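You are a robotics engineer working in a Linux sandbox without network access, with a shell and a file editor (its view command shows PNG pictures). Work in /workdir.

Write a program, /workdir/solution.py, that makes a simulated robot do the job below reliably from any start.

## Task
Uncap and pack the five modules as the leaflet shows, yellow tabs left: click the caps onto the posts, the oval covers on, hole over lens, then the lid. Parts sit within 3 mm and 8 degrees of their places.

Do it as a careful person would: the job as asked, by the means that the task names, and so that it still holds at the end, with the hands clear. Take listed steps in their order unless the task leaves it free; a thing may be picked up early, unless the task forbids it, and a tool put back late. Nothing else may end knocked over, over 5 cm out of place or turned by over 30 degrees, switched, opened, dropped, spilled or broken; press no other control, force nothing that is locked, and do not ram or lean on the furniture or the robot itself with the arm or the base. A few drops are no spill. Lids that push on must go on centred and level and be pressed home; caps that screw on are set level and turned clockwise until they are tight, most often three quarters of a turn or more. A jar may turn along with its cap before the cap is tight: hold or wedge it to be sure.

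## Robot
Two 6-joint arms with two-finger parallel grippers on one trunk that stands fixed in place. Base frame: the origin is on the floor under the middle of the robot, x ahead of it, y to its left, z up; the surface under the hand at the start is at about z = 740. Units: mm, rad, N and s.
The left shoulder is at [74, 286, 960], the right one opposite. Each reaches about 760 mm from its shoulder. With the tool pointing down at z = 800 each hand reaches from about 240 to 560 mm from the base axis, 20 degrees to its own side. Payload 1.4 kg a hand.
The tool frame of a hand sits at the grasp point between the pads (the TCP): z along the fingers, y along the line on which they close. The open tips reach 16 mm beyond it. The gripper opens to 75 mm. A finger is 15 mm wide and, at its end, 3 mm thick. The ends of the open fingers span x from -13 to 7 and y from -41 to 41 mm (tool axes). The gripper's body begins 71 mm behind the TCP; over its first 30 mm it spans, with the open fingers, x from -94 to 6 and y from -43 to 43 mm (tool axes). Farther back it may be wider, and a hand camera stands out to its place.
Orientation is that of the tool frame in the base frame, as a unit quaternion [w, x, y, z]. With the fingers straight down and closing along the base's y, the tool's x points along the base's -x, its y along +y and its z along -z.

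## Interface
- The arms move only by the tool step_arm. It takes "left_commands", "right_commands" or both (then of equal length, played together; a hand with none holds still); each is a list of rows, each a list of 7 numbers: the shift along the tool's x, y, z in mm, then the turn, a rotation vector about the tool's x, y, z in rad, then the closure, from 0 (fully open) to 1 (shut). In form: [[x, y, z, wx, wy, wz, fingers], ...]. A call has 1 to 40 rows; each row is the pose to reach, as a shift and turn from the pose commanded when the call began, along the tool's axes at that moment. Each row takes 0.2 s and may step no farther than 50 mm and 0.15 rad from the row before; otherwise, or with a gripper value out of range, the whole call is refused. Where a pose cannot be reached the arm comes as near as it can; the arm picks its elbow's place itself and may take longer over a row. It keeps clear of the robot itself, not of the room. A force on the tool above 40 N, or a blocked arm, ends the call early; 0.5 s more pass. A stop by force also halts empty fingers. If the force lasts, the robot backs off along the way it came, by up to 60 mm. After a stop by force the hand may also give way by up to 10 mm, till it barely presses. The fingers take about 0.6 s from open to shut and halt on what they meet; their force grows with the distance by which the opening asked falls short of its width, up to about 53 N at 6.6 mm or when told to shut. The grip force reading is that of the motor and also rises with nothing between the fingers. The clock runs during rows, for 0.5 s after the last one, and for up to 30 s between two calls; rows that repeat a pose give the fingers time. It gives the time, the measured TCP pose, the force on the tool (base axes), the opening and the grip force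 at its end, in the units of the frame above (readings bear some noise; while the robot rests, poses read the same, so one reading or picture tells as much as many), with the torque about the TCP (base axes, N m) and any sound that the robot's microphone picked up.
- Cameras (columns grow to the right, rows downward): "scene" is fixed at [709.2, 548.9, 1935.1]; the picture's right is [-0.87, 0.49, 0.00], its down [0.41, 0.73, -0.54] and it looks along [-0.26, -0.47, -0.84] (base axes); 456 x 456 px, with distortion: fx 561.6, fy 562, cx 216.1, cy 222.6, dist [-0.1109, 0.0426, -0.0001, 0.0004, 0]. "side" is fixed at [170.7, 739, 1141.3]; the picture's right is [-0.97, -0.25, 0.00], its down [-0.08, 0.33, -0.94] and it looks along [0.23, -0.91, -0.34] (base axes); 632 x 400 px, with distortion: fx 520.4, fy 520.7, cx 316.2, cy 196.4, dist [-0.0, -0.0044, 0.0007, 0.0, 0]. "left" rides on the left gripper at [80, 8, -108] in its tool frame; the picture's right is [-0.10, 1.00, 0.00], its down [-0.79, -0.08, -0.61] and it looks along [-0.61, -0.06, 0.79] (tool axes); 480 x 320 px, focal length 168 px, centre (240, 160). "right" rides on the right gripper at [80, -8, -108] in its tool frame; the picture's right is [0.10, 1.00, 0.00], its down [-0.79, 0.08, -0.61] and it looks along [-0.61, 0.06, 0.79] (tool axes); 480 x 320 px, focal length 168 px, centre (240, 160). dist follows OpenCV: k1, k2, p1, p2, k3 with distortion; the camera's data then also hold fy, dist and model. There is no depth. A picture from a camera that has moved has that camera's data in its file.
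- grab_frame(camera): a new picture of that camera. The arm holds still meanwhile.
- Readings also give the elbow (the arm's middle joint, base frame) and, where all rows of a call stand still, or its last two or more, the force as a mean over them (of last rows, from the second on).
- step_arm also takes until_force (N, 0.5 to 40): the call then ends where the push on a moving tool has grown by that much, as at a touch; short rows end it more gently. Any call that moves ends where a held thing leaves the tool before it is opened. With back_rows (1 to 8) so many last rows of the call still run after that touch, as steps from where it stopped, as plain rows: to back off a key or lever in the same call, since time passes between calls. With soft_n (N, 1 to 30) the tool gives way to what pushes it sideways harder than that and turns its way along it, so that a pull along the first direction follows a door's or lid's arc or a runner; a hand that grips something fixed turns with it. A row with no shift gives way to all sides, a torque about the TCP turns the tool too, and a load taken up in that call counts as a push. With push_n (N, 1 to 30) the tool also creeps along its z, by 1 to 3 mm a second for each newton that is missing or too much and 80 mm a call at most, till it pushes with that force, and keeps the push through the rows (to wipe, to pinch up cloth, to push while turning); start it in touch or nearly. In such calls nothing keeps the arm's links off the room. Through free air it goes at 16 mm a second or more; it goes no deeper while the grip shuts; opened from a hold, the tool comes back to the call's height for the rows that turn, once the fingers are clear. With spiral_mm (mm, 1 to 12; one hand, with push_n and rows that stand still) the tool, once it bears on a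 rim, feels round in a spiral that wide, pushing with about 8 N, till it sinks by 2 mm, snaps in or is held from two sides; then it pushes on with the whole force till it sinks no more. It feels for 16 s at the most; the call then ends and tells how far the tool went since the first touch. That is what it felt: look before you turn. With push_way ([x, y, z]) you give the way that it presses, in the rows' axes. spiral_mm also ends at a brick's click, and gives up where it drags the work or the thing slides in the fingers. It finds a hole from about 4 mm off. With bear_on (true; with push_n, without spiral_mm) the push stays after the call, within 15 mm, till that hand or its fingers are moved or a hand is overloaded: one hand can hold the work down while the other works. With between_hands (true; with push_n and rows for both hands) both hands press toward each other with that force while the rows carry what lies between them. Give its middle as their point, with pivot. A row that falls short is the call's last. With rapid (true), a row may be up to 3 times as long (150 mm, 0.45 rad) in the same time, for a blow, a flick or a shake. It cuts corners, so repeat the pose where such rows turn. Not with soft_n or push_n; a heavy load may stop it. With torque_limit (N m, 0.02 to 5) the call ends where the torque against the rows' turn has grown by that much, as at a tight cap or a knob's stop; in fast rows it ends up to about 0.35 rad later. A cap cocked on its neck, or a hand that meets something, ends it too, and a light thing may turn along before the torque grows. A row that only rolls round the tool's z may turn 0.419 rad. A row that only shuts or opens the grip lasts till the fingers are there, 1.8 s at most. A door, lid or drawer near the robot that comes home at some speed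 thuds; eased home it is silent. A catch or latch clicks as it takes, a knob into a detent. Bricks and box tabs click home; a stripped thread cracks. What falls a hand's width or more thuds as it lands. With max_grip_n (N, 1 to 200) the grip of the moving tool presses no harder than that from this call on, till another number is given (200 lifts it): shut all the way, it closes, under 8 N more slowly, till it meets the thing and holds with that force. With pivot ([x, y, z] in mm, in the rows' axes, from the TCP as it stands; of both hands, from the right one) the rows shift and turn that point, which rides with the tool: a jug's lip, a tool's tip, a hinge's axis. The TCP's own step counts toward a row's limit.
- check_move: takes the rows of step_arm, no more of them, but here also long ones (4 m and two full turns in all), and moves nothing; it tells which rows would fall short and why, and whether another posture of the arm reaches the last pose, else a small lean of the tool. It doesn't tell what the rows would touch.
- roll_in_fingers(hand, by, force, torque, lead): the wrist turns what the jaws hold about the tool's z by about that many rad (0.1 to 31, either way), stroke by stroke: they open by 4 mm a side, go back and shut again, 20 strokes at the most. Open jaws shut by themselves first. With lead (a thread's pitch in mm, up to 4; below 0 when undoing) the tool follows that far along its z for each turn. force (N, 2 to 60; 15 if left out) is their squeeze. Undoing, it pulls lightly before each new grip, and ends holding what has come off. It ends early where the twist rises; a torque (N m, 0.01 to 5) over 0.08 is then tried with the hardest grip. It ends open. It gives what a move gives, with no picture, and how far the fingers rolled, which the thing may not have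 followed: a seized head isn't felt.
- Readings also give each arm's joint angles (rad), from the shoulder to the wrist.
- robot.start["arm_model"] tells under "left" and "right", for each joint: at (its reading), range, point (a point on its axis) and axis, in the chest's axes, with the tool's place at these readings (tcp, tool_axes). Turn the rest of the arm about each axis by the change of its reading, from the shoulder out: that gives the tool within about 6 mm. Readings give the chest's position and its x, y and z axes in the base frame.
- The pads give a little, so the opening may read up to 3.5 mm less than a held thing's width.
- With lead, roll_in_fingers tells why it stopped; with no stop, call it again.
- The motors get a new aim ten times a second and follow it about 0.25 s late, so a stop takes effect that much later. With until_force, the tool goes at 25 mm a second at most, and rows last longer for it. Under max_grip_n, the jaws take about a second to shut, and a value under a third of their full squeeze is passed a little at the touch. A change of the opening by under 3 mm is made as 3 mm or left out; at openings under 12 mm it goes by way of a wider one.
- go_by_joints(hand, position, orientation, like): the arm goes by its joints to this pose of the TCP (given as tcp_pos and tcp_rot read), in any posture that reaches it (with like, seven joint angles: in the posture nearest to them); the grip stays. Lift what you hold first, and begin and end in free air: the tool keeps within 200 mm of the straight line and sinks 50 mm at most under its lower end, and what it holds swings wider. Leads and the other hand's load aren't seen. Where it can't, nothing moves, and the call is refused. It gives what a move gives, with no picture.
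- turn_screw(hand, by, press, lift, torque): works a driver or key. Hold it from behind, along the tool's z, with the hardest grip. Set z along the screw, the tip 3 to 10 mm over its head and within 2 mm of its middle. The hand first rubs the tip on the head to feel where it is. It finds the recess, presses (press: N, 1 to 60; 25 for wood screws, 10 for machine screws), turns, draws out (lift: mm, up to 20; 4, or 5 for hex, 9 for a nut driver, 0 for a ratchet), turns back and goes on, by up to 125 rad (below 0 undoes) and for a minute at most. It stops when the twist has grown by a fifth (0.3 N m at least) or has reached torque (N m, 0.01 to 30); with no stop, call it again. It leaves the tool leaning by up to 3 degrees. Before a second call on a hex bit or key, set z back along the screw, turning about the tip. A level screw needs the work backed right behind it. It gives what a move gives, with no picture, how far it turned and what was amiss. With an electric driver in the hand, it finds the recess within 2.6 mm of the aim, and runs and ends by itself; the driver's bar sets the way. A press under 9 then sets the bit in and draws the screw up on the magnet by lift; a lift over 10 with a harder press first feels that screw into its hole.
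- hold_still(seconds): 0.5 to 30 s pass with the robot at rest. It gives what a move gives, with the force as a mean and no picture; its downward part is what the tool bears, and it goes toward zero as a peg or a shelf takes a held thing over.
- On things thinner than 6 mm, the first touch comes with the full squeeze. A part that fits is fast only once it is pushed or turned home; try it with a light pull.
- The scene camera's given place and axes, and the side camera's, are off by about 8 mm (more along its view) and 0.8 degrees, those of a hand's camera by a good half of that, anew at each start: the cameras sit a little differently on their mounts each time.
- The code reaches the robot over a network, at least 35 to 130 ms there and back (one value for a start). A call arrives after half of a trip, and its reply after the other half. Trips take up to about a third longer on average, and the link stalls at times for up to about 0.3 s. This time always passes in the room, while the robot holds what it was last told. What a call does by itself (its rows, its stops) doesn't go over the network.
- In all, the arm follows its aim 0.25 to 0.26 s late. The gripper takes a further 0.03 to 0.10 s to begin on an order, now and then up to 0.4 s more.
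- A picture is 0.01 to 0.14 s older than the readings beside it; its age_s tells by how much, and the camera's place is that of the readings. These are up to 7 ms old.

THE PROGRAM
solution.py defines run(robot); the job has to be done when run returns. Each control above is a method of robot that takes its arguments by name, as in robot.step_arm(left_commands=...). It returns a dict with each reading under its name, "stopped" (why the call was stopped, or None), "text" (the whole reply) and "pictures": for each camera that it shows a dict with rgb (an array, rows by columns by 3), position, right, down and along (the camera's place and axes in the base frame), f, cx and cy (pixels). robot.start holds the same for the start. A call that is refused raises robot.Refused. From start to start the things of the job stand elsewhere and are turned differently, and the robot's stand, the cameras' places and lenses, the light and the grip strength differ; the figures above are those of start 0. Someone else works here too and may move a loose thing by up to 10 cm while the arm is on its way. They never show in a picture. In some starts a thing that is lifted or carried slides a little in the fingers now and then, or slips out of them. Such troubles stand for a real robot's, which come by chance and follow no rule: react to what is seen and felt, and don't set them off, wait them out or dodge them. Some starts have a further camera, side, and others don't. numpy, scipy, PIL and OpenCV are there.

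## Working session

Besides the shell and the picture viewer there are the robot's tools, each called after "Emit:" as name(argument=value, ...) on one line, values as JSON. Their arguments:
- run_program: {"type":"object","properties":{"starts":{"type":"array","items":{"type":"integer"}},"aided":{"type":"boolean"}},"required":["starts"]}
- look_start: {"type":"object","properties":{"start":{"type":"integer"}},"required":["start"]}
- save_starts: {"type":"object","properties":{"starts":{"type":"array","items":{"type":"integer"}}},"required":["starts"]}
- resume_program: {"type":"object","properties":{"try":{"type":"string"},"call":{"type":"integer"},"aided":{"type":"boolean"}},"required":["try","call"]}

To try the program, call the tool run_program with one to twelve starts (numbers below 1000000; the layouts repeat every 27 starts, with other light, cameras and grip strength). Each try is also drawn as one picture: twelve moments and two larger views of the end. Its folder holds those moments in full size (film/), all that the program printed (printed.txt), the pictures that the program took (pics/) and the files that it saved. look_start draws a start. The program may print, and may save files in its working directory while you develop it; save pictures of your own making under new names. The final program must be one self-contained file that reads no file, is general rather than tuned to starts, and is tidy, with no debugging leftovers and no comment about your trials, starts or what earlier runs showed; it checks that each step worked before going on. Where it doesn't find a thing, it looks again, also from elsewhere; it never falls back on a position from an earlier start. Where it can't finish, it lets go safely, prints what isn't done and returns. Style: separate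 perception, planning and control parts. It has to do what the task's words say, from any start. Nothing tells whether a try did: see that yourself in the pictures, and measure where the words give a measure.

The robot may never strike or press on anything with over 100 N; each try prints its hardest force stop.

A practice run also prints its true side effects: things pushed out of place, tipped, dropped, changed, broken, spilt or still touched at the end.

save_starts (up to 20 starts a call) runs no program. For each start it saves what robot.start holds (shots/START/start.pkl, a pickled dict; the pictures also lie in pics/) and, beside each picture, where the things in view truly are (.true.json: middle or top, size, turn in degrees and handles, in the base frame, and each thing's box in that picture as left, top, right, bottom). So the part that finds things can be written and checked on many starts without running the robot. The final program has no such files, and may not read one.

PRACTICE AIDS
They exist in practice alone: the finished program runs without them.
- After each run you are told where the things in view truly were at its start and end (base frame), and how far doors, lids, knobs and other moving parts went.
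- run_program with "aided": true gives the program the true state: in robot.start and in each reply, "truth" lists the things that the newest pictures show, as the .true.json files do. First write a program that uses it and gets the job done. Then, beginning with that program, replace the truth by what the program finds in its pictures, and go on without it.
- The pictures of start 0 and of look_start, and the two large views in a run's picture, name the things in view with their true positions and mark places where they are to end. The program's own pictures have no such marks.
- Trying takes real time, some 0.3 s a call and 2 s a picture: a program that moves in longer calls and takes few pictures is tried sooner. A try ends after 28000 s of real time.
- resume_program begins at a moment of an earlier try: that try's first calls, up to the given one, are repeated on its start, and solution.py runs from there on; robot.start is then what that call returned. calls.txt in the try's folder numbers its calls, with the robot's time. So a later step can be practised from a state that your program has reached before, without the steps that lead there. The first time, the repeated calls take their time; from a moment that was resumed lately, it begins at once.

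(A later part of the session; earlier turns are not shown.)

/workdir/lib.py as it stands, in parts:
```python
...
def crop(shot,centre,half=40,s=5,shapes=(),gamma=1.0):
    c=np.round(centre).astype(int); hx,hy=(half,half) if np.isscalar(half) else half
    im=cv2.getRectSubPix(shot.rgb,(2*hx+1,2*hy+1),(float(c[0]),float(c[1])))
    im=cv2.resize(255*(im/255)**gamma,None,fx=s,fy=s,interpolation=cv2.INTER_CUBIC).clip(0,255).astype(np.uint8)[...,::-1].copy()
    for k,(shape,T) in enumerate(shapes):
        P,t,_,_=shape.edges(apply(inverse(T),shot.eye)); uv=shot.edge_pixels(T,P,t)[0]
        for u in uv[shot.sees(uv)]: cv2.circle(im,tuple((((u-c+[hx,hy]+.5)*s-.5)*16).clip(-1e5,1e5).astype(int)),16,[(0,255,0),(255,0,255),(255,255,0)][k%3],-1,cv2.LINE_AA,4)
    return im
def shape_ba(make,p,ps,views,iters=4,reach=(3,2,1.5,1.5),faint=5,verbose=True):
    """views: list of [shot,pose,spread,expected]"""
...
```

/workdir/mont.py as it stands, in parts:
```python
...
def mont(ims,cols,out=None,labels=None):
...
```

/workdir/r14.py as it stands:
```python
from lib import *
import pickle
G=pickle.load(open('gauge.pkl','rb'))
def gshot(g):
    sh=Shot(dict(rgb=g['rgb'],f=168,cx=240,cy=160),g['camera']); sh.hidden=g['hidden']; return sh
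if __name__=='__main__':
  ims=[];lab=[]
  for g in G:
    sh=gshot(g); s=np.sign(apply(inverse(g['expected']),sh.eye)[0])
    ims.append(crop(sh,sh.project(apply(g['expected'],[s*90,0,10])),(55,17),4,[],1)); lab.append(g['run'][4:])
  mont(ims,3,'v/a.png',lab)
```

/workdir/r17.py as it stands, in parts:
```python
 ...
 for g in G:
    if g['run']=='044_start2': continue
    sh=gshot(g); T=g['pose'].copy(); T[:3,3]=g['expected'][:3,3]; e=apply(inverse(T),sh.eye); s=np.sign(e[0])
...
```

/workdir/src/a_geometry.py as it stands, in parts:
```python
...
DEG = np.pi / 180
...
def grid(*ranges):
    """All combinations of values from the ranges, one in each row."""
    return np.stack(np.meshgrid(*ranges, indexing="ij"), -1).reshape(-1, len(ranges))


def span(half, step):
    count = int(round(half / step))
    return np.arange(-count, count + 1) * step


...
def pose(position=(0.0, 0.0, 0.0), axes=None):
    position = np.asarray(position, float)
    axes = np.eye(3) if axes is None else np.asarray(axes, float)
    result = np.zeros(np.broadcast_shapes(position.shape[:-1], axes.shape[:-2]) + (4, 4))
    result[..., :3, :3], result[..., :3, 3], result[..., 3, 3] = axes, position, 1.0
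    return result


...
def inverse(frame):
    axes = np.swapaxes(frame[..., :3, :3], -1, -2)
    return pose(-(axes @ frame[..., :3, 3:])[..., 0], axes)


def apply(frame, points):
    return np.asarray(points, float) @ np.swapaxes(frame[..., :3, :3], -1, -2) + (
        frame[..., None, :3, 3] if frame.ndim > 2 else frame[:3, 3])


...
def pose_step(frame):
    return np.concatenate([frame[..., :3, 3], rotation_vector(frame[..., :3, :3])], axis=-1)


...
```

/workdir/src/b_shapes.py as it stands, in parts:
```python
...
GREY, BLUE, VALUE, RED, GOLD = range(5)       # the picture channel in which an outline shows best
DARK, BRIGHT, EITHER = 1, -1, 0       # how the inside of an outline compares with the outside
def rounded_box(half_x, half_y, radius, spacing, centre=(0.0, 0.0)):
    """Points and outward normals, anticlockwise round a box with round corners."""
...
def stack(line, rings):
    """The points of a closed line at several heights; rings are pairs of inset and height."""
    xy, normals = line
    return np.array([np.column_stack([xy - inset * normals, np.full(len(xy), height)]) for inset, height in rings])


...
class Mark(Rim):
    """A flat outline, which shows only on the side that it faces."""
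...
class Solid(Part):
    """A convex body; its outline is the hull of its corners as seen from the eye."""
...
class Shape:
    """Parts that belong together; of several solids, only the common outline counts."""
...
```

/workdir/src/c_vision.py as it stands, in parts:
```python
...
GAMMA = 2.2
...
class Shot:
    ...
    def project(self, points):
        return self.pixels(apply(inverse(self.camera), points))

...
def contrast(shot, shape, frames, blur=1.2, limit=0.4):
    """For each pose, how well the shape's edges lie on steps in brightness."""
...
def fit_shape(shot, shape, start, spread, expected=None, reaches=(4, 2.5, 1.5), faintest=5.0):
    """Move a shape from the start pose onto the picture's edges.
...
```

View /workdir/v/a.png

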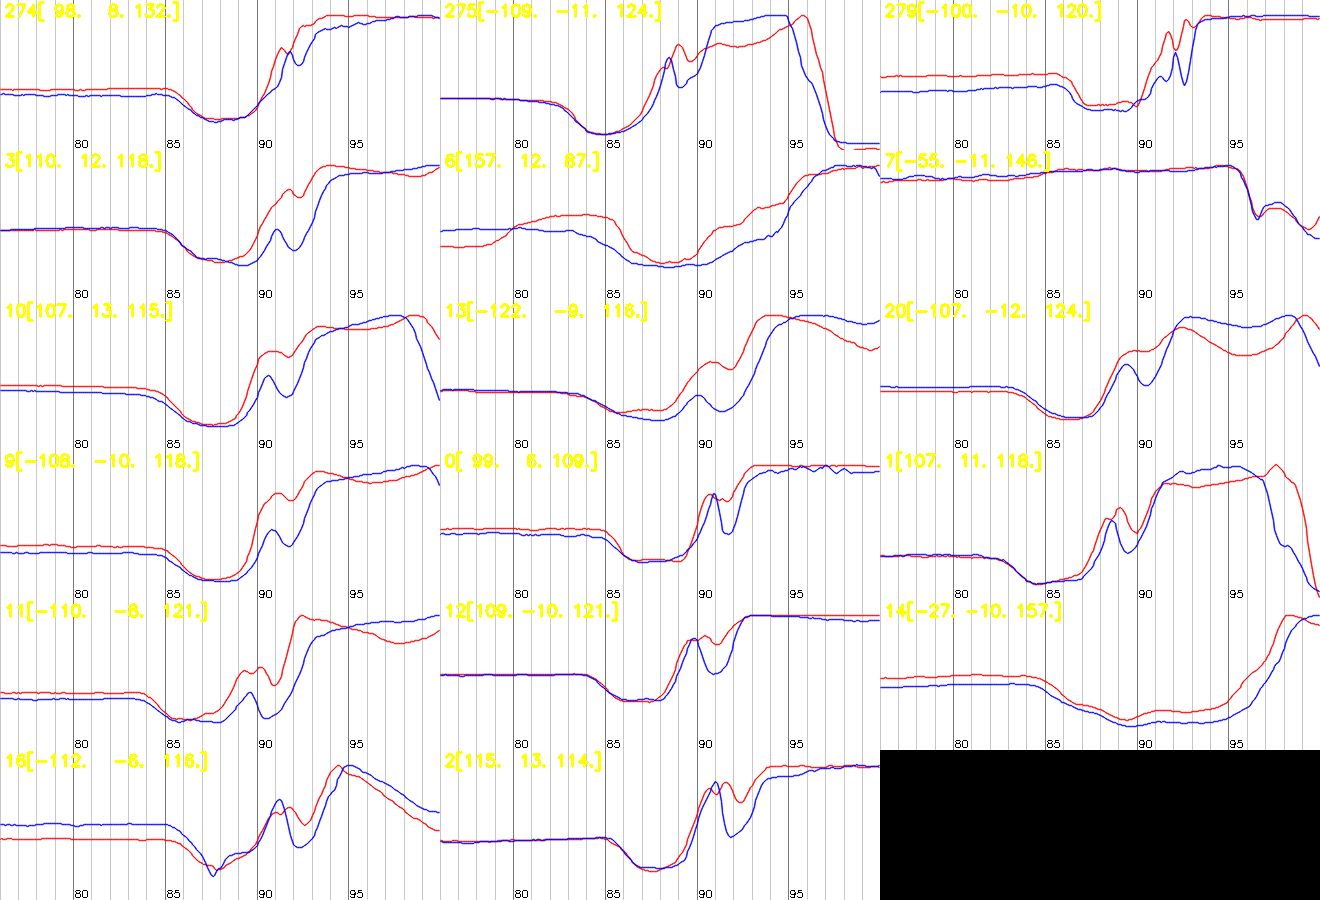

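```bash
cd /workdir; cat > r18.py <<'E'
from r14 import *
def end_line(x,z,pol): return Mark((grid([-x,x],span(16,2)),grid([-1,1],np.zeros(17))),z,RED,pol)
def make(p):
    lx,ly,lz,bx,bz,foot,ti,hw=p
    xy,n=rounded_box(92.,24.5,2.,1.5); xy=xy+np.sign(xy)*[0,hw-24.5]
    sides=(grid(span(80,6),[-ly,ly]),grid(np.zeros(len(span(80,6))),[-1,1]))
    return Shape(Solid(stack((xy,n),[(ti+1.3,19.2),(ti,18.6),(0,10),(0,foot)]),160,RED),end_line(lx,lz,BRIGHT),end_line(bx,bz,DARK),Mark(sides,lz,RED,BRIGHT))
def ends(p):
    S=make(p); return Shape(*S.parts[1:3])
if __name__=='__main__':
  p=[85.7,18.3,6.5,90,6.5,0,.6,24.5]; S=make(p); V=[]; GG=[g for g in G if g['run']!='044_start2']
  for g in GG:
    sh=gshot(g); xs=span(8,.5); fr=g['expected']@pose(np.outer(xs,[1,0,0]))
    a=contrast(sh,ends(p),fr,blur=.7,limit=.1); b=contrast(sh,S,fr,blur=.7,limit=.1); sc=a+b; T=fr[sc.argmax()]
    print(g['run'][9:],xs[a.argmax()],xs[b.argmax()],xs[sc.argmax()],(1000*sc[::2]).round().astype(int))
    V.append([sh,T,[3,.5,2,.01,.02,.015],g['expected']])
  p=shape_ba(make,p,[1,1,1,1,1,1,.5,.3],V,6,(2,1.5),3)
  S=make(p); ims=[];lab=[]
  for v,g in zip(V,GG):
    s=np.sign(apply(inverse(v[1]),v[0].eye)[0]); print(g['run'],pose_step(inverse(v[3])@v[1])/[1,1,1,DEG,DEG,DEG])
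    ims.append(crop(v[0],v[0].project(apply(v[1],[s*86,0,10])),(55,22),4,[(S,v[1])],1)); lab.append(g['run'][4:])
  mont(ims,3,'v/a.png',lab)
E
python r18.py
```

```text
274 0.5 0.5 0.5 [ 11  18  37  37  30  35  58  76 108 108  69  46   2  -8 -15 -26 -26]
275 -3.5 2.5 2.0 [-9 -7 -1 -5 43 35 19 33 30 26 88 84 39 10  2  1 22]
279 -1.0 -1.0 -1.0 [ 4 -9 20  4 12 66 43 90 51 23 18  8 17 56 46 41 37]
3 0.5 0.5 0.5 [ 56  58  57  34   8  18  24  25 102  97  20  79  18 -40  -8 -65 -65]
6 0.5 -1.5 0.0 [ 18  14   4   6   8  22  51  64  68  57  29  -1 -22 -31 -43 -50 -51]
7 7.5 -6.5 7.5 [ 19   9   6 -20  20  28  29  19  23  20  14  14  23  28  35  48  46]
10 0.5 0.0 0.5 [-30 -44 -42 -37  -3  28  33 117 150  96 133  85  32  33  11 -18 -10]
13 0.0 0.0 0.0 [-35 -52  -5 -19 -16  27  30  38  92  71  15  -1  15  24  20  13  14]
20 -5.0 1.5 1.0 [48 21 22 70  0  4 15 -6 38 77 53 19 23 16 21 28 24]
9 -2.0 0.0 0.0 [ 22  12  44  74  51  76 104  53 108  75 -16 -40 -35 -35  10  28  20]
0 0.5 0.0 0.5 [ 22  -2   7  11 -24  10  38  34 106  89  35  73  17   2  56 -15  10]
1 -1.5 -2.0 -1.5 [ 35  39  13  28  50  55 104  90  -2  18  12  -5  35  33  18  23   2]
11 1.0 1.5 1.5 [ 33   2 -17  17 -12 -24  19  15  16  94  73  26  38  15   9  29  23]
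12 -0.5 -0.5 -0.5 [ -3   5   8  -3  18  40  52 123 113  23  67  17  -8  49 -11 -15  16]
14 -0.5 -0.5 -0.5 [ 66  83  80  54  84 104 102 135 109  33  -5 -18 -23 -18  22  23  20]
16 -6.5 0.0 -6.5 [ 35  30  56  -4  -1   5 -38  52  65  22  27  10   7  16  24  15  24]
2 0.0 -0.5 -0.5 [ 68  78  86  54  34  42  42  94 105  19  44  23 -14  34  -2 -44 -22]
0 [85.7  18.39  6.14 90.06  6.18 -0.28  0.48 24.47] mad 0.51 share 0.51
5 [85.66 18.49  4.88 90.17  5.24 -0.95  0.43 24.35] mad 0.43 share 0.52
  sd [0.03 0.06 0.14 0.03 0.15 0.18 0.05 0.06]
042_start274 [ 0.52  0.11 -0.46 -0.06 -1.25 -0.07]
042_start275 [ 3.13  0.05 -1.13  0.1  -1.56 -0.24]
042_start279 [-0.28 -0.04 -2.06 -0.17 -0.44 -0.26]
042_start3 [-0.57  0.48 -1.2   0.33  1.5  -0.54]
042_start6 [-3.01  0.39  0.15 -1.36  0.71 -0.53]
043_start7 [ 6.11 -0.02 -2.08 -0.1  -2.57 -0.61]
044_start10 [-0.95 -0.36 -1.17  0.19  1.32  0.17]
044_start13 [-0.6  -0.09  2.71  0.09  0.03  0.07]
044_start20 [ 1.26 -0.36  1.61  0.2  -1.99 -0.23]
044_start9 [ 0.89  0.16 -1.64  0.47 -0.92 -0.19]
045_start0 [ 0.13 -0.43  1.91 -0.34  0.17  0.22]
045_start1 [-1.39  0.54  2.79 -0.15  1.08 -0.39]
045_start11 [ 2.01  0.19 -0.04 -0.32 -2.29  0.04]
045_start12 [-1.23  0.34 -0.32 -0.51  0.84  0.38]
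045_start14 [-1.7  -0.12 -1.23 -0.08 -0.64 -0.1 ]
045_start16 [-5.13  0.09 -2.97 -0.01 -0.43 -0.06]
045_start2 [-0.02  0.12  1.33 -0.25 -0.94 -0.02]
```

View /workdir/v/a.png

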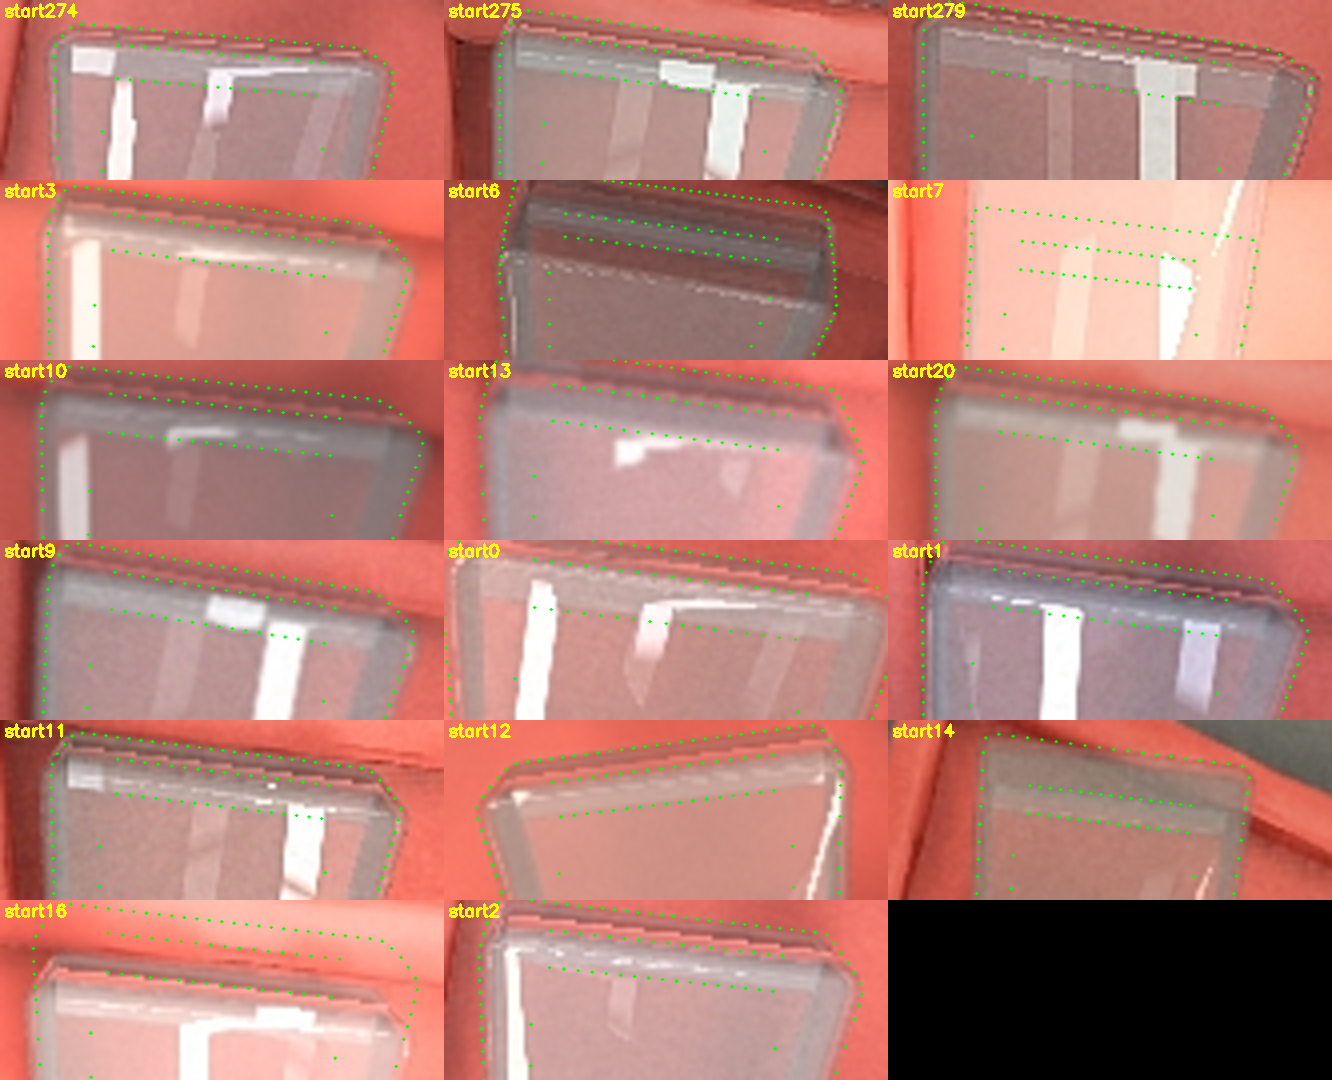

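```bash
cd /workdir; grep -n "def over_tray" -A22 src/e_plan.py; grep -n "RED" src/*.py | cut -c1-150; cat > r19.py <<'E'
from r18 import *
p=[85.7,18.5,5.5,90.15,5.5,-.5,.45,24.4]; S=make(p); GG=[g for g in G if g['run']!='044_start2']
for mode in (1,2):
  V=[];ims=[];lab=[]
  for g in GG:
    sh=gshot(g); L=(np.maximum(sh.rgb,1)/255)**GAMMA
    sh.channels[RED]=((L[...,0]-L[...,1])/(L[...,0]+L[...,1]+.01)).astype(np.float32) if mode==1 else (((L[...,0]-L[...,1])/(L[...,0]+L[...,1]+.01)).clip(0)**2).astype(np.float32)
    xs=span(12,.5); fr=g['expected']@pose(np.outer(xs,[1,0,0]))
    a=contrast(sh,ends(p),fr,blur=.7,limit=.15); b=contrast(sh,S,fr,blur=.7,limit=.15); sc=a+b; T=fr[sc.argmax()]
    far=abs(xs-xs[sc.argmax()])>2
    f=fit_shape(sh,S,T,[3,.3,2,.01,.02,.015],g['expected'],(2,1.5),2.5)
    print(g['run'][9:],xs[a.argmax()],xs[b.argmax()],xs[sc.argmax()],'%.3f %.3f'%(sc.max(),sc[far].max()),pose_step(inverse(g['expected'])@f.pose)/[1,1,1,DEG,DEG,DEG],'%.2f'%f.share)
    if g['run'] in('043_start7','045_start16','042_start6'): ims.append(crop(sh,(240,112),(70,112),3,[(S,f.pose)],2))
  mont(ims,3,'v/a.png')
E
python r19.py
```

```text
310:    def over_tray(self, arm):
311-        """A tool pose that holds the lid before the red of a tray, or None."""
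312-        if not self.scene.trays:
313-            return None
314-        steps = step_pose(grid(span(40, 20), span(40, 20), [38], [0], [0], np.arange(0, TURN, 15 * DEG)))
315-        costs, tools = [], []
316-        for frame, half in self.scene.trays:
317-            tools.append(frame @ steps @ inverse(arm.load_pose))
318-            eye, ends = (tools[-1] @ arm.mount)[:, None, :3, 3], apply(frame @ steps, grid([-92, 92], [-25, 25], [19]))
319-            behind = eye + (ends - eye) * (eye[..., 2:] - TABLE_Z - TRAY_FLOOR) / (eye - ends)[..., 2:]
320-            outside = np.maximum(Block(frame, *half, 40).distance(behind + 8 * UP) + 15, 0)
321-            costs.append((outside * (100 / np.linalg.norm(ends - eye, axis=2)) ** 3).sum(1) / 10)
322-        costs, tools = np.concatenate(costs), np.concatenate(tools)
323-        costs += self.strain(arm, tools) + self.cramped(arm, tools) + np.linalg.norm(tools[:, :3, 0] - arm.tool[:3, 0], axis=1) / 4
324-        costs[self.gaps(tools, arm.width, self.scene.blocks([arm.load])).min(0) < 10] = np.inf
325-        return tools[costs.argmin()] if np.isfinite(costs.min()) else None
326-
327-    def press(self, thing):
328-        """The best way to set the finger tips on the thing's top."""
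329-        grasps = Grasps.on_top(thing.kind)
330-        options = [(arm, self.take_costs(arm, thing, grasps)) for arm in self.arms if arm.load is None]
331-        return min((Carry(costs.min(), arm, grasps[costs.argmin()]) for arm, costs in options if np.isfinite(costs).any()),
332-                   key=lambda plan: plan.cost, default=Carry())
src/b_shapes.py:7:GREY, BLUE, VALUE, RED, GOLD = range(5)       # the picture channel in which an outline shows best
src/b_shapes.py:309:LID_OVER_TRAY = Solid(stack(rounded_box(92.0, 24.5, 2.0, 1.5), [(1.9, 19.2), (0.6, 18.6), (0, 17.2), (0, 0)]), 160, RED)
src/d_scene.py:234:            score, frame = ground.match([shot.masked(self.fixtures() + known, 4) for shot in shots], half, RED, 0.05)
src/d_scene.py:236:                rim = Rim(rounded_box(*half, 0, 8.0), 0, TRAY_HEIGHT, RED, BRIGHT)
274 0.5 0.0 0.5 0.156 0.081 [ 0.34 -0.05 -0.75 -0.13  0.6  -0.02] 0.44
275 2.5 2.5 2.5 0.146 0.071 [ 2.34 -0.33  1.09  0.44 -0.02 -0.25] 0.50
279 -1.0 -0.5 -1.0 0.140 0.081 [-1.02 -0.03 -0.27 -0.09  0.58 -0.02] 0.56
3 0.0 0.0 0.0 0.144 0.092 [-0.01  0.33  0.75  0.01  0.4  -0.34] 0.54
6 -1.0 -1.5 -1.5 0.109 0.052 [-1.8   0.25  0.71 -1.42  0.57 -0.44] 0.38
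7 -9.5 -9.5 -9.5 0.183 0.109 [-10.37  -0.03  -0.81  -0.37  -2.79  -0.26] 0.56
10 -0.5 -0.5 -0.5 0.243 0.099 [-0.48 -0.13  0.94  0.13  0.17  0.14] 0.62
13 1.0 1.0 1.0 0.116 0.107 [ 0.82 -0.13  0.89 -0.01 -0.86 -0.05] 0.58
20 1.0 4.0 1.0 0.099 0.069 [ 1.03 -0.34  1.63  0.65 -0.55 -0.2 ] 0.55
9 0.0 0.5 0.5 0.194 0.109 [ 0.15 -0.49  1.45  0.67  0.56  0.01] 0.49
0 0.5 0.0 0.5 0.168 0.083 [ 0.03 -0.35  0.48  0.29  0.73  0.13] 0.51
1 -1.5 -2.0 -2.0 0.154 0.077 [-1.76 -0.06 -0.07 -0.37  0.23 -0.17] 0.62
11 1.5 1.5 1.5 0.138 0.081 [ 0.92 -0.2   0.9   0.22  0.65  0.14] 0.59
12 -1.0 -1.0 -1.0 0.163 0.097 [-1.45  0.01 -1.14  0.05  0.15  0.1 ] 0.58
14 -0.5 -0.5 -0.5 0.200 0.133 [-0.17 -0.29  0.08 -0.07  0.66 -0.07] 0.71
16 -12.0 0.0 0.0 0.103 0.093 [-0.37 -0.1   1.34  0.33  0.02 -0.05] 0.49
2 -0.5 -0.5 -0.5 0.148 0.124 [-0.95  0.21  0.34  0.11  0.39 -0.19] 0.51
274 0.5 0.0 0.5 0.167 0.075 [ 0.34 -0.12 -0.92  0.06  0.44 -0.02] 0.40
275 2.0 2.5 2.5 0.156 0.084 [ 2.14 -0.32  1.31  0.28  0.1  -0.14] 0.52
279 -1.0 0.0 -1.0 0.158 0.081 [-1.04 -0.09  0.16  0.1   0.63  0.02] 0.52
3 0.0 0.0 0.0 0.159 0.099 [ 0.14  0.28  0.83 -0.21  0.06 -0.29] 0.57
6 -1.0 -1.5 -1.5 0.135 0.064 [-1.5   0.12  0.68 -1.01  0.26 -0.23] 0.41
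7 -9.5 -9.5 -9.5 0.218 0.151 [-10.44  -0.13   0.69   0.01  -3.25  -0.27] 0.58
10 -0.5 -0.5 -0.5 0.258 0.116 [-0.31 -0.24  1.31 -0.04  0.    0.24] 0.64
13 -11.5 1.0 1.0 0.129 0.108 [ 0.4  -0.05  1.27  0.32 -0.29  0.06] 0.56
20 -8.5 1.5 1.5 0.120 0.099 [ 0.73 -0.21  2.27  0.92 -0.34 -0.06] 0.64
9 0.0 0.5 0.5 0.212 0.134 [-0.04 -0.52  1.68  0.73  0.76  0.03] 0.62
0 0.5 0.0 0.0 0.194 0.113 [ 0.08 -0.14  0.49  0.11  0.66 -0.04] 0.50
1 -2.0 -2.0 -2.0 0.165 0.098 [-1.5   0.06  0.57 -0.44 -0.14 -0.17] 0.60
11 1.0 1.5 1.0 0.156 0.100 [ 0.8  -0.23  1.02  0.3   0.7   0.11] 0.65
12 -1.0 -1.0 -1.0 0.196 0.115 [-1.43  0.14 -1.08  0.12  0.05  0.05] 0.55
14 -1.0 -0.5 -0.5 0.238 0.158 [ 0.18 -0.36  0.88 -0.12  0.48 -0.08] 0.71
16 -12.0 0.0 0.0 0.135 0.115 [-0.54 -0.13  2.31  0.61 -0.41 -0.02] 0.58
2 -0.5 -1.0 -0.5 0.161 0.121 [-0.77  0.19  0.37 -0.09  0.08 -0.15] 0.53
```

View /workdir/v/a.png

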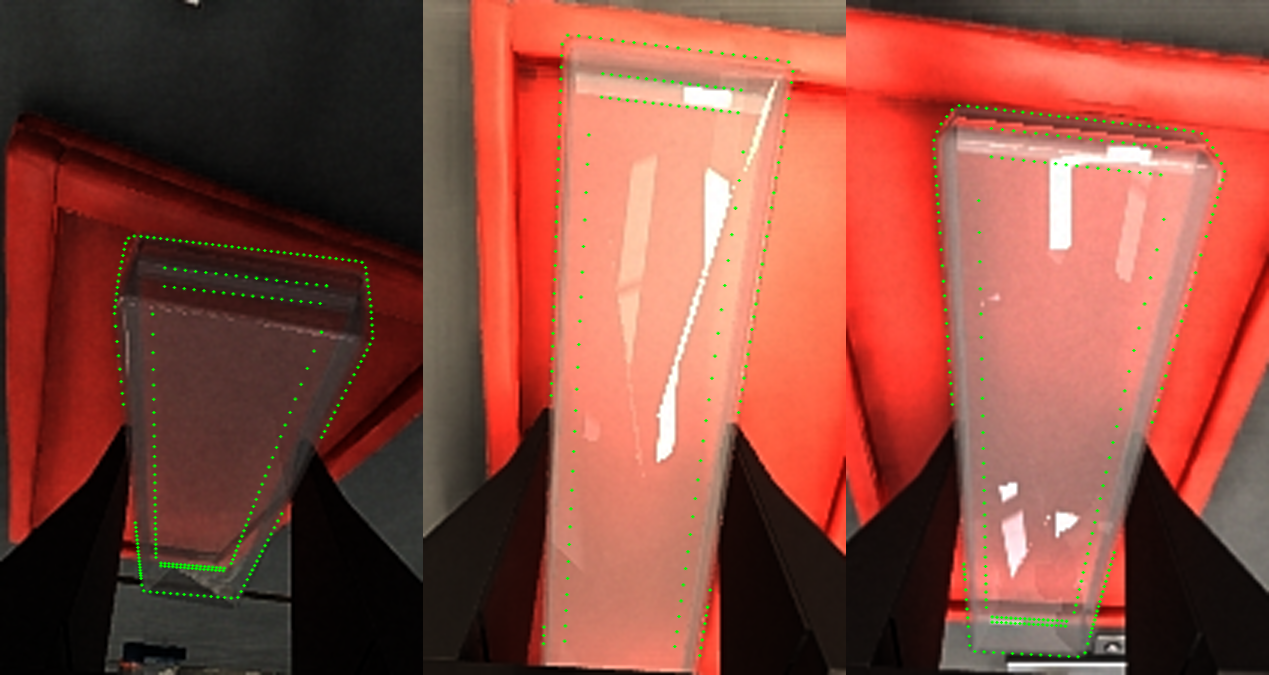

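```bash
cd /workdir; cat src/f_arm.py
```

```text
# ======================================================================================
# Control: the arms, their calibration and their friction
# ======================================================================================

class Calibration:
    """A Kalman filter for the plate's pose and for what parts an arm's readings from the truth."""

    OFFSET, SAG, PLAY, FLANGE, DRIFT, BASE = (slice(6 * k, 6 * k + 6) for k in range(6))
    MEAN = 1e-3 * np.array([[0, 0, 0, 0, 0, 0], [0, 7, 3, 25, 45, 0], [3.2, 1.6, 0.4, 1.4, 1.7, 1.4],
                            [0, 0, 500, 0, -2, -1], [0, 0, 0, 0, 0, 0], [0, 0, 0, 0, -14, 0]]).ravel()
    SPREAD = 1e-3 * np.array([[12, 20, 20, 70, 60, 60], [0.1, 4, 3, 8, 14, 0.1], [0.6, 0.5, 0.3, 0.3, 0.4, 0.3],
                              [500, 400, 600, 3, 3, 3], [0.8, 0.8, 1.0, 1.7, 1.7, 1.2], [4e3, 4e3, 3e3, 2, 3, 0.1]]).ravel()
    OUTLIER = 14.0

    def __init__(self):
        self.start_over(np.eye(4))

    def part(self, side):
        first = 3 + len(self.MEAN) * (side == "right")
        return slice(first, first + len(self.MEAN))

    def plate(self, state=None):
        state = self.state if state is None else state
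        zero = np.zeros(state.shape[:-1])
        return pose(np.stack([state[..., 0], state[..., 1], zero + TABLE_Z], -1),
                    rotation(np.stack([zero, zero, state[..., 2]], -1)))

    def start_over(self, plate):
        self.state = np.r_[plate[:2, 3], yaw_of(plate), self.MEAN, self.MEAN]
        self.covariance = np.diag(np.r_[30, 30, 0.03, self.SPREAD, self.SPREAD] ** 2)

    def fix_plate(self):
        """Take the plate's pose as exact from now on."""
        self.covariance = self.covariance - self.covariance[:, :3] @ np.linalg.solve(self.covariance[:3, :3], self.covariance[:3])
        self.covariance[:3], self.covariance[:, :3] = 0.0, 0.0

    def forget_drift(self, side, distance):
        """What was learnt of one spot fades as the hand leaves it."""
        keep = np.exp(-distance / 120.0)
        index = np.arange(len(self.state))[self.part(side)][self.DRIFT]
        self.state[index] *= keep
        self.covariance[index] *= keep
        self.covariance[:, index] *= keep
        self.covariance[index, index] += (1 - keep ** 2) * self.SPREAD[self.DRIFT] ** 2

    def update(self, predict, seen, information):
        """Take in a relative pose that was seen; predict gives that pose for an array of states."""
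        noise = np.linalg.inv(information + np.diag([1e-4] * 3 + [1.0] * 3))
        noise += np.diag([0.08, 0.08, 0.08, 4e-4, 4e-4, 4e-4]) ** 2
        steps = np.sqrt(np.abs(np.diag(self.covariance))) * 1e-2 + 1e-7
        state = self.state
        for _ in range(3):
            errors = pose_step(inverse(seen) @ predict(np.vstack([state, state + np.diag(steps)])))
            jacobian = ((errors[1:] - errors[0]) / steps[:, None]).T
            surprise = errors[0] + jacobian @ (self.state - state)
            doubt = np.linalg.inv(jacobian @ self.covariance @ jacobian.T + noise)
            gain = self.covariance @ jacobian.T @ doubt
            state = self.state - gain @ surprise
        distance = np.sqrt(surprise @ doubt @ surprise)
        if distance < self.OUTLIER:
            self.state = state
            self.covariance = self.covariance - gain @ jacobian @ self.covariance
            self.covariance = (self.covariance + self.covariance.T) / 2
        return distance


class Link:
    """The calls to the robot, with the newest readings."""

    def __init__(self, robot):
        self.robot, self.reading, self.arms = robot, robot.start, []
        self.clicks = 0

    def call(self, name, **arguments):
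        try:
            reply = getattr(self.robot, name)(**arguments)
        except self.robot.Refused as refusal:
            raise Trouble(f"the robot refused {name}: {refusal}") from None
        self.clicks += any(sound in str(reply.get("heard")) for sound in ("snap", "click", "pop"))
        if "left_tcp_pos" in reply:
            self.reading = reply
            for arm in self.arms:
                arm.read(reply)
        return reply

    def picture(self, camera):
        return self.call("grab_frame", camera=camera)["pictures"][camera]


class Arm:
    """One arm, moved by true poses of its tool: it makes up for friction, play and offsets."""

    OPEN = 75.0
    MIDDLE = np.array([0.0, 0.45, 1.6, 1.09, np.pi / 2, 0.0])
    STIFFNESS = np.array([80e3, 80e3, 80e3, 10e3, 10e3, 10e3])      # N mm per rad
    LAG = {1: np.array([7, 23, 13, 22, 17, 10]) * 1e-3, -1: np.array([7, 28, 18, 22, 17, 14]) * 1e-3}   # by sense of turning
    BLOCKED = 0.135                                                 # the lead at which the robot takes a joint to be blocked
    SCATTER = np.array([1.5, 2, 2, 5, 4, 4]) * 1e-3                 # by how much a joint misses its mark

    def __init__(self, link, side, calibration):
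        self.link, self.side, self.calibration = link, side, calibration
        self.chain = Chain(link.reading, side)
        self.q, self.slack = self.chain.home.copy(), np.zeros(6)
        self.lag = dict(self.LAG)
        self.closure, self.mount = 0.0, None
        self.load, self.load_pose = None, None
        self.read(link.reading)
        self.aim_q = self.q.copy()
        link.arms.append(self)

    # ---- where the arm is

    def read(self, reply):
        w, x, y, z = reply[self.side + "_tcp_rot"]
        self.read_pose = pose(reply[self.side + "_tcp_pos"], Rotation.from_quat([x, y, z, w]).as_matrix())
        q = np.array(reply[self.side + "_joint angles"])[Chain.JOINTS]
        tool, jacobian = self.chain.jacobian(q)
        shift = jacobian[:3]
        q = q + shift.T @ np.linalg.solve(shift @ shift.T + 4e4 * np.eye(3), self.read_pose[:3, 3] - tool[:3, 3])
        self.take_up_slack(q)
        self.width = reply[self.side + "_gripper_width"]
        self.force = np.array(reply[self.side + "_force"])

    def take_up_slack(self, q):
        play = np.maximum(self.parameters()[Calibration.PLAY], 2e-4)
        self.slack = np.clip(self.slack + (q - self.q) / play, -1, 1)
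        self.q = q

    def parameters(self, state=None):
        return (self.calibration.state if state is None else state)[..., self.calibration.part(self.side)]

    def burden(self, q):
        """The lever of the hand's weight about each joint, in units of 300 mm."""
        tool, points, axes = self.chain.frames(q)
        return -np.cross(axes, apply(tool, np.array([[-44.0, 0.0, -130.0]])) - points)[..., 2] / 300

    def joint_error(self, q, slack, parameters):
        return (parameters[..., Calibration.OFFSET] + parameters[..., Calibration.DRIFT]
                + parameters[..., Calibration.SAG] * self.burden(q) - parameters[..., Calibration.PLAY] * slack)

    def tool_at(self, q, slack, state=None):
        parameters = self.parameters(state)
        tool = self.chain.forward(q + self.joint_error(q, slack, parameters))
        return self.footing(parameters) @ tool @ step_pose(parameters[..., Calibration.FLANGE])

    def footing(self, parameters):
        """How the arm's foot has to stand, given that the TCP reads nearly true in the middle posture."""
        true = self.chain.forward(self.MIDDLE + self.joint_error(self.MIDDLE, 0.0, parameters))
        return pose(self.chain.forward(self.MIDDLE)[:3, 3]) @ step_pose(parameters[..., Calibration.BASE]) @ pose(-true[..., :3, 3])

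    @property
    def tool(self):
        return self.tool_at(self.q, self.slack)

    @property
    def from_below(self):
        return self.load is not None and self.load_pose[2, 2] > 0 and self.load.kind is MODULE

    def joints_for(self, goal):
        """The readings at which the tool truly is at the goal, without play, and the miss."""
        parameters = self.parameters()
        goal = inverse(self.footing(parameters)) @ goal @ inverse(step_pose(parameters[Calibration.FLANGE]))
        q, miss = self.chain.solve(goal)
        return q - self.joint_error(q, 0.0, parameters), miss

    def rough_joints(self, goals):
        parameters = self.parameters()
        q, short = self.chain.posture(inverse(self.footing(parameters)) @ goals)
        return q - parameters[Calibration.OFFSET], short

    def station(self, first_joint, radius, height):
        """A tool pose with the fingers down, straight ahead of the first joint at this angle."""
        bearing = -self.chain.mirror * first_joint
        return pose([*(self.chain.base[:2] + radius * np.array([np.cos(bearing), np.sin(bearing)])), height], tool_axes(bearing))

    def force_lead(self, force, point):
        """How far the joints' commands have to be ahead to push with this force at this point."""
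        tool, points, axes = self.chain.frames(self.q)
        return np.cross(axes, apply(tool @ inverse(self.tool), point) - points) @ force / self.STIFFNESS

    def hulls(self):
        """Convex bodies that hold the whole arm."""
        hand = gripper_hulls(self.width) + [box_corners((-90, -45, -215), (5, 45, -100)), box_corners((0, -22, -134), (104, 22, -102))]
        joints, cube = self.chain.frames(self.q)[1], box_corners((-45,) * 3, (45,) * 3)
        return [apply(self.tool, hull) for hull in hand] + [np.vstack([a + cube, b + cube]) for a, b in zip(joints[:4], joints[1:5])]

    def look(self):
        shot = Shot(self.link.picture(self.side), self.tool @ self.mount)
        return shot.masked([apply(self.tool, hull) for hull in gripper_hulls(self.width)])

    def learn_from_plate(self, shot, fit):
        def predict(states):
            return inverse(self.tool_at(self.q, self.slack, states) @ self.mount) @ self.calibration.plate(states)

        distance = self.calibration.update(predict, inverse(shot.camera) @ fit.pose, fit.information)
        shot.camera = self.tool @ self.mount
        return distance

    # ---- moving

    def rows(self, aims):
        steps = pose_step(inverse(self.chain.forward(self.aim_q)) @ self.chain.forward(aims))
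        return [[*map(float, step), float(self.closure)] for step in steps]

    def send(self, aims, **options):
        """Command these joint angles, a row each."""
        aims = np.clip(np.atleast_2d(aims), self.chain.low + 0.002, self.chain.high - 0.002)
        before = self.tool
        for first in range(0, len(aims), 16):
            part = aims[first:first + 16] if len(aims) - first > 22 else aims[first:]
            reply = self.link.call("step_arm", **{self.side + "_commands": self.rows(part)}, **options)
            self.aim_q = part[-1]
            if "out of reach" in reply["text"]:
                reply = {**reply, "stopped": reply["stopped"] or "out of reach"}
            for arm in self.link.arms if reply["stopped"] else ():
                arm.regain_command()
            if reply["stopped"] or len(part) != 16:
                break
        self.calibration.forget_drift(self.side, np.linalg.norm((self.tool - before)[:3] @ [100, 0, 0, 1]))
        return reply

    def regain_command(self):
        """After a stop it is unknown what either arm's joints are told: give them a whole pose, here or near by."""
        self.aim_q = self.q.copy()
        for shift in ([0, 0, 0], [10, 0, 10], [25, 0, 25], [50, 0, 50]):
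            frame = shifted(self.chain.forward(self.q), shift)
            x, y, z, w = Rotation.from_matrix(frame[:3, :3]).as_quat()
            with contextlib.suppress(Trouble):
                self.link.call("go_by_joints", hand=self.side, position=frame[:3, 3].tolist(), orientation=[w, x, y, z])
                self.aim_q = self.chain.solve(frame)[0]
                break

    def friction(self, q):
        """Each joint's friction as a share of its usual one: that of the shoulder grows with its burden."""
        return np.where(np.arange(6) == 1, np.clip(0.12 + 0.77 * self.burden(q), 0.5, 1.4), 1.0)

    def lead(self, q, direction, ahead):
        """How far the command has to be ahead of each joint to move it, or may stay ahead without moving it."""
        forth, back = self.friction(q) * [self.lag[1], -self.lag[-1]]
        return np.select([direction > 0, direction < 0], [forth, back], np.clip(ahead, 0.7 * back, 0.7 * forth))

    def follow(self, path, rest=2, **options):
        """Move through postures given without play, leading each joint by its friction."""
        play = self.parameters()[Calibration.PLAY]
        here, ahead, slack, aims = self.q - play * self.slack, self.aim_q - self.q, self.slack, []
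        for q in path:
            moving = np.abs(q - here) > 0.0012
            direction = np.sign(q - here) * moving
            here, slack = np.where(moving, q, here), np.where(moving, direction, slack)
            ahead = self.lead(q, direction, ahead)
            aims.append(here + play * slack + ahead)
        reply = self.send(self.spaced(aims + aims[-1:] * rest), **options)
        self.slack = np.where(np.abs(path - path[-1]).max(0) > 0.02, slack, self.slack)
        return reply

    def spaced(self, aims):
        """The same way with rows added where a step would be too long."""
        result, last = [], self.aim_q
        for aim in aims:
            step = pose_step(inverse(self.chain.forward(last)) @ self.chain.forward(aim))
            count = int(max(np.linalg.norm(step[:3]) / 44, np.linalg.norm(step[3:]) / 0.135, np.abs(aim - last).max() / 0.135)) + 1
            result += [last + (aim - last) * (k + 1) / count for k in range(count)]
            last = aim
        return np.array(result)

    def move(self, goal, speed=150.0, rest=2, **options):
        """Take the tool along a straight line, easing in at the end."""
        step = pose_step(inverse(self.tool) @ goal)
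        seconds = max(np.linalg.norm(step[:3]) / speed, np.linalg.norm(step[3:]) / 0.5)
        count = int(np.ceil(1.3 * seconds / 0.2))
        share = 1 - (1 - np.arange(1, count + 1) / count) ** 1.4
        frames = between(self.tool, goal, share)
        return self.follow(self.joints_for(frames)[0], rest, **options)

    def settle(self, goal, tolerance=0.7, tries=8, weight=(1, 1, 0.7, 20, 20, 15)):
        """Nudge the joints until the tool is at the goal; true if it was there already."""
        subsets, weight = grid(*[[0, 1]] * 6), np.array(weight)
        for attempt in range(tries):
            tool = self.tool
            error = weight * np.r_[goal[:3, 3] - tool[:3, 3], rotation_vector(goal[:3, :3] @ tool[:3, :3].T)]
            if np.linalg.norm(error) < tolerance * (1.25 if attempt == 0 else 1):
                return attempt == 0
            columns = (weight[:, None] * self.chain.jacobian(self.q)[1]) * subsets[:, None, :]
            rows = np.swapaxes(columns, 1, 2)
            changes = np.linalg.solve(rows @ columns + 25.0 * np.eye(6), (rows @ error)[..., None])
            left = ((columns @ changes)[..., 0] - error) ** 2
            jitter = (columns * self.SCATTER * 0.6) ** 2
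            cost = left.sum(1) + jitter.sum((1, 2))
            change = changes[1 + cost[1:].argmin(), :, 0]
            self.nudge(change)
        return False

    def nudge(self, change, learn=True):
        direction = np.sign(change)
        play = self.parameters()[Calibration.PLAY]
        before, ahead = self.q, self.aim_q - self.q
        travel = change + play * (direction - self.slack) * (direction != 0)
        lead = self.lead(before, direction, ahead)
        lead = lead * np.where(direction != 0, np.clip(ahead / np.where(lead, lead, 1), 1, 1.4), 1)
        self.send(self.spaced([before + travel + lead] * 2))
        moved = learn & ((self.q - before) * direction > 0.001)
        for sense in (1, -1):
            felt = np.clip(sense * (self.aim_q - self.q) / self.friction(self.q), 0.5 * self.LAG[sense], 1.5 * self.LAG[sense])
            self.lag[sense] = self.lag[sense] + 0.3 * (moved & (direction == sense)) * (felt - self.lag[sense])

    def sweep(self, point):
        """How a point that rides with the tool moves with each of the first three joints."""
        _, points, axes = self.chain.frames(self.q)
        return np.cross(axes, apply(self.chain.forward(self.q), point) - points)[:3].T

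    def downward(self, point):
        """The way that this point of the tool goes for each millimetre that the second joint lowers it."""
        way = self.sweep(point)[:, 1]
        return way / -way[2]

    def aim_dip(self, point, mouth, gap, leeway, tries=6):
        """Nudge the arm until a dip takes this point of the tool through the mouth; true if it was so already."""
        for attempt in range(tries):
            sweep, down = self.sweep(point), self.downward(point)
            away = mouth[:3, 3] - apply(self.tool, point)
            miss = np.linalg.norm((away + away[2] * down) @ mouth[:3, :2] / leeway)
            if miss < (1.4 if attempt == 0 else 1) and abs(away[2] + gap) < 2.2:
                return attempt == 0
            change = np.linalg.solve(sweep, away - gap * down)
            worth = np.abs(change) * np.linalg.norm(sweep, axis=0) > [0.6 * min(leeway), 1.8, 0.6 * min(leeway)]
            self.nudge(np.r_[change * worth, 0, 0, 0])
        return False

    def dip(self, point, height):
        """Lower a point of the tool to this height by the second joint alone: the others' friction cannot lead it astray."""
        self.nudge(np.eye(6)[1] * (height - apply(self.tool, point)[2]) / self.sweep(point)[2, 1], learn=False)

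    def set_width(self, width, **options):
        self.closure = float(np.clip(1 - width / self.OPEN, 0, 1))
        return self.send([self.aim_q] * 2, **options)
```

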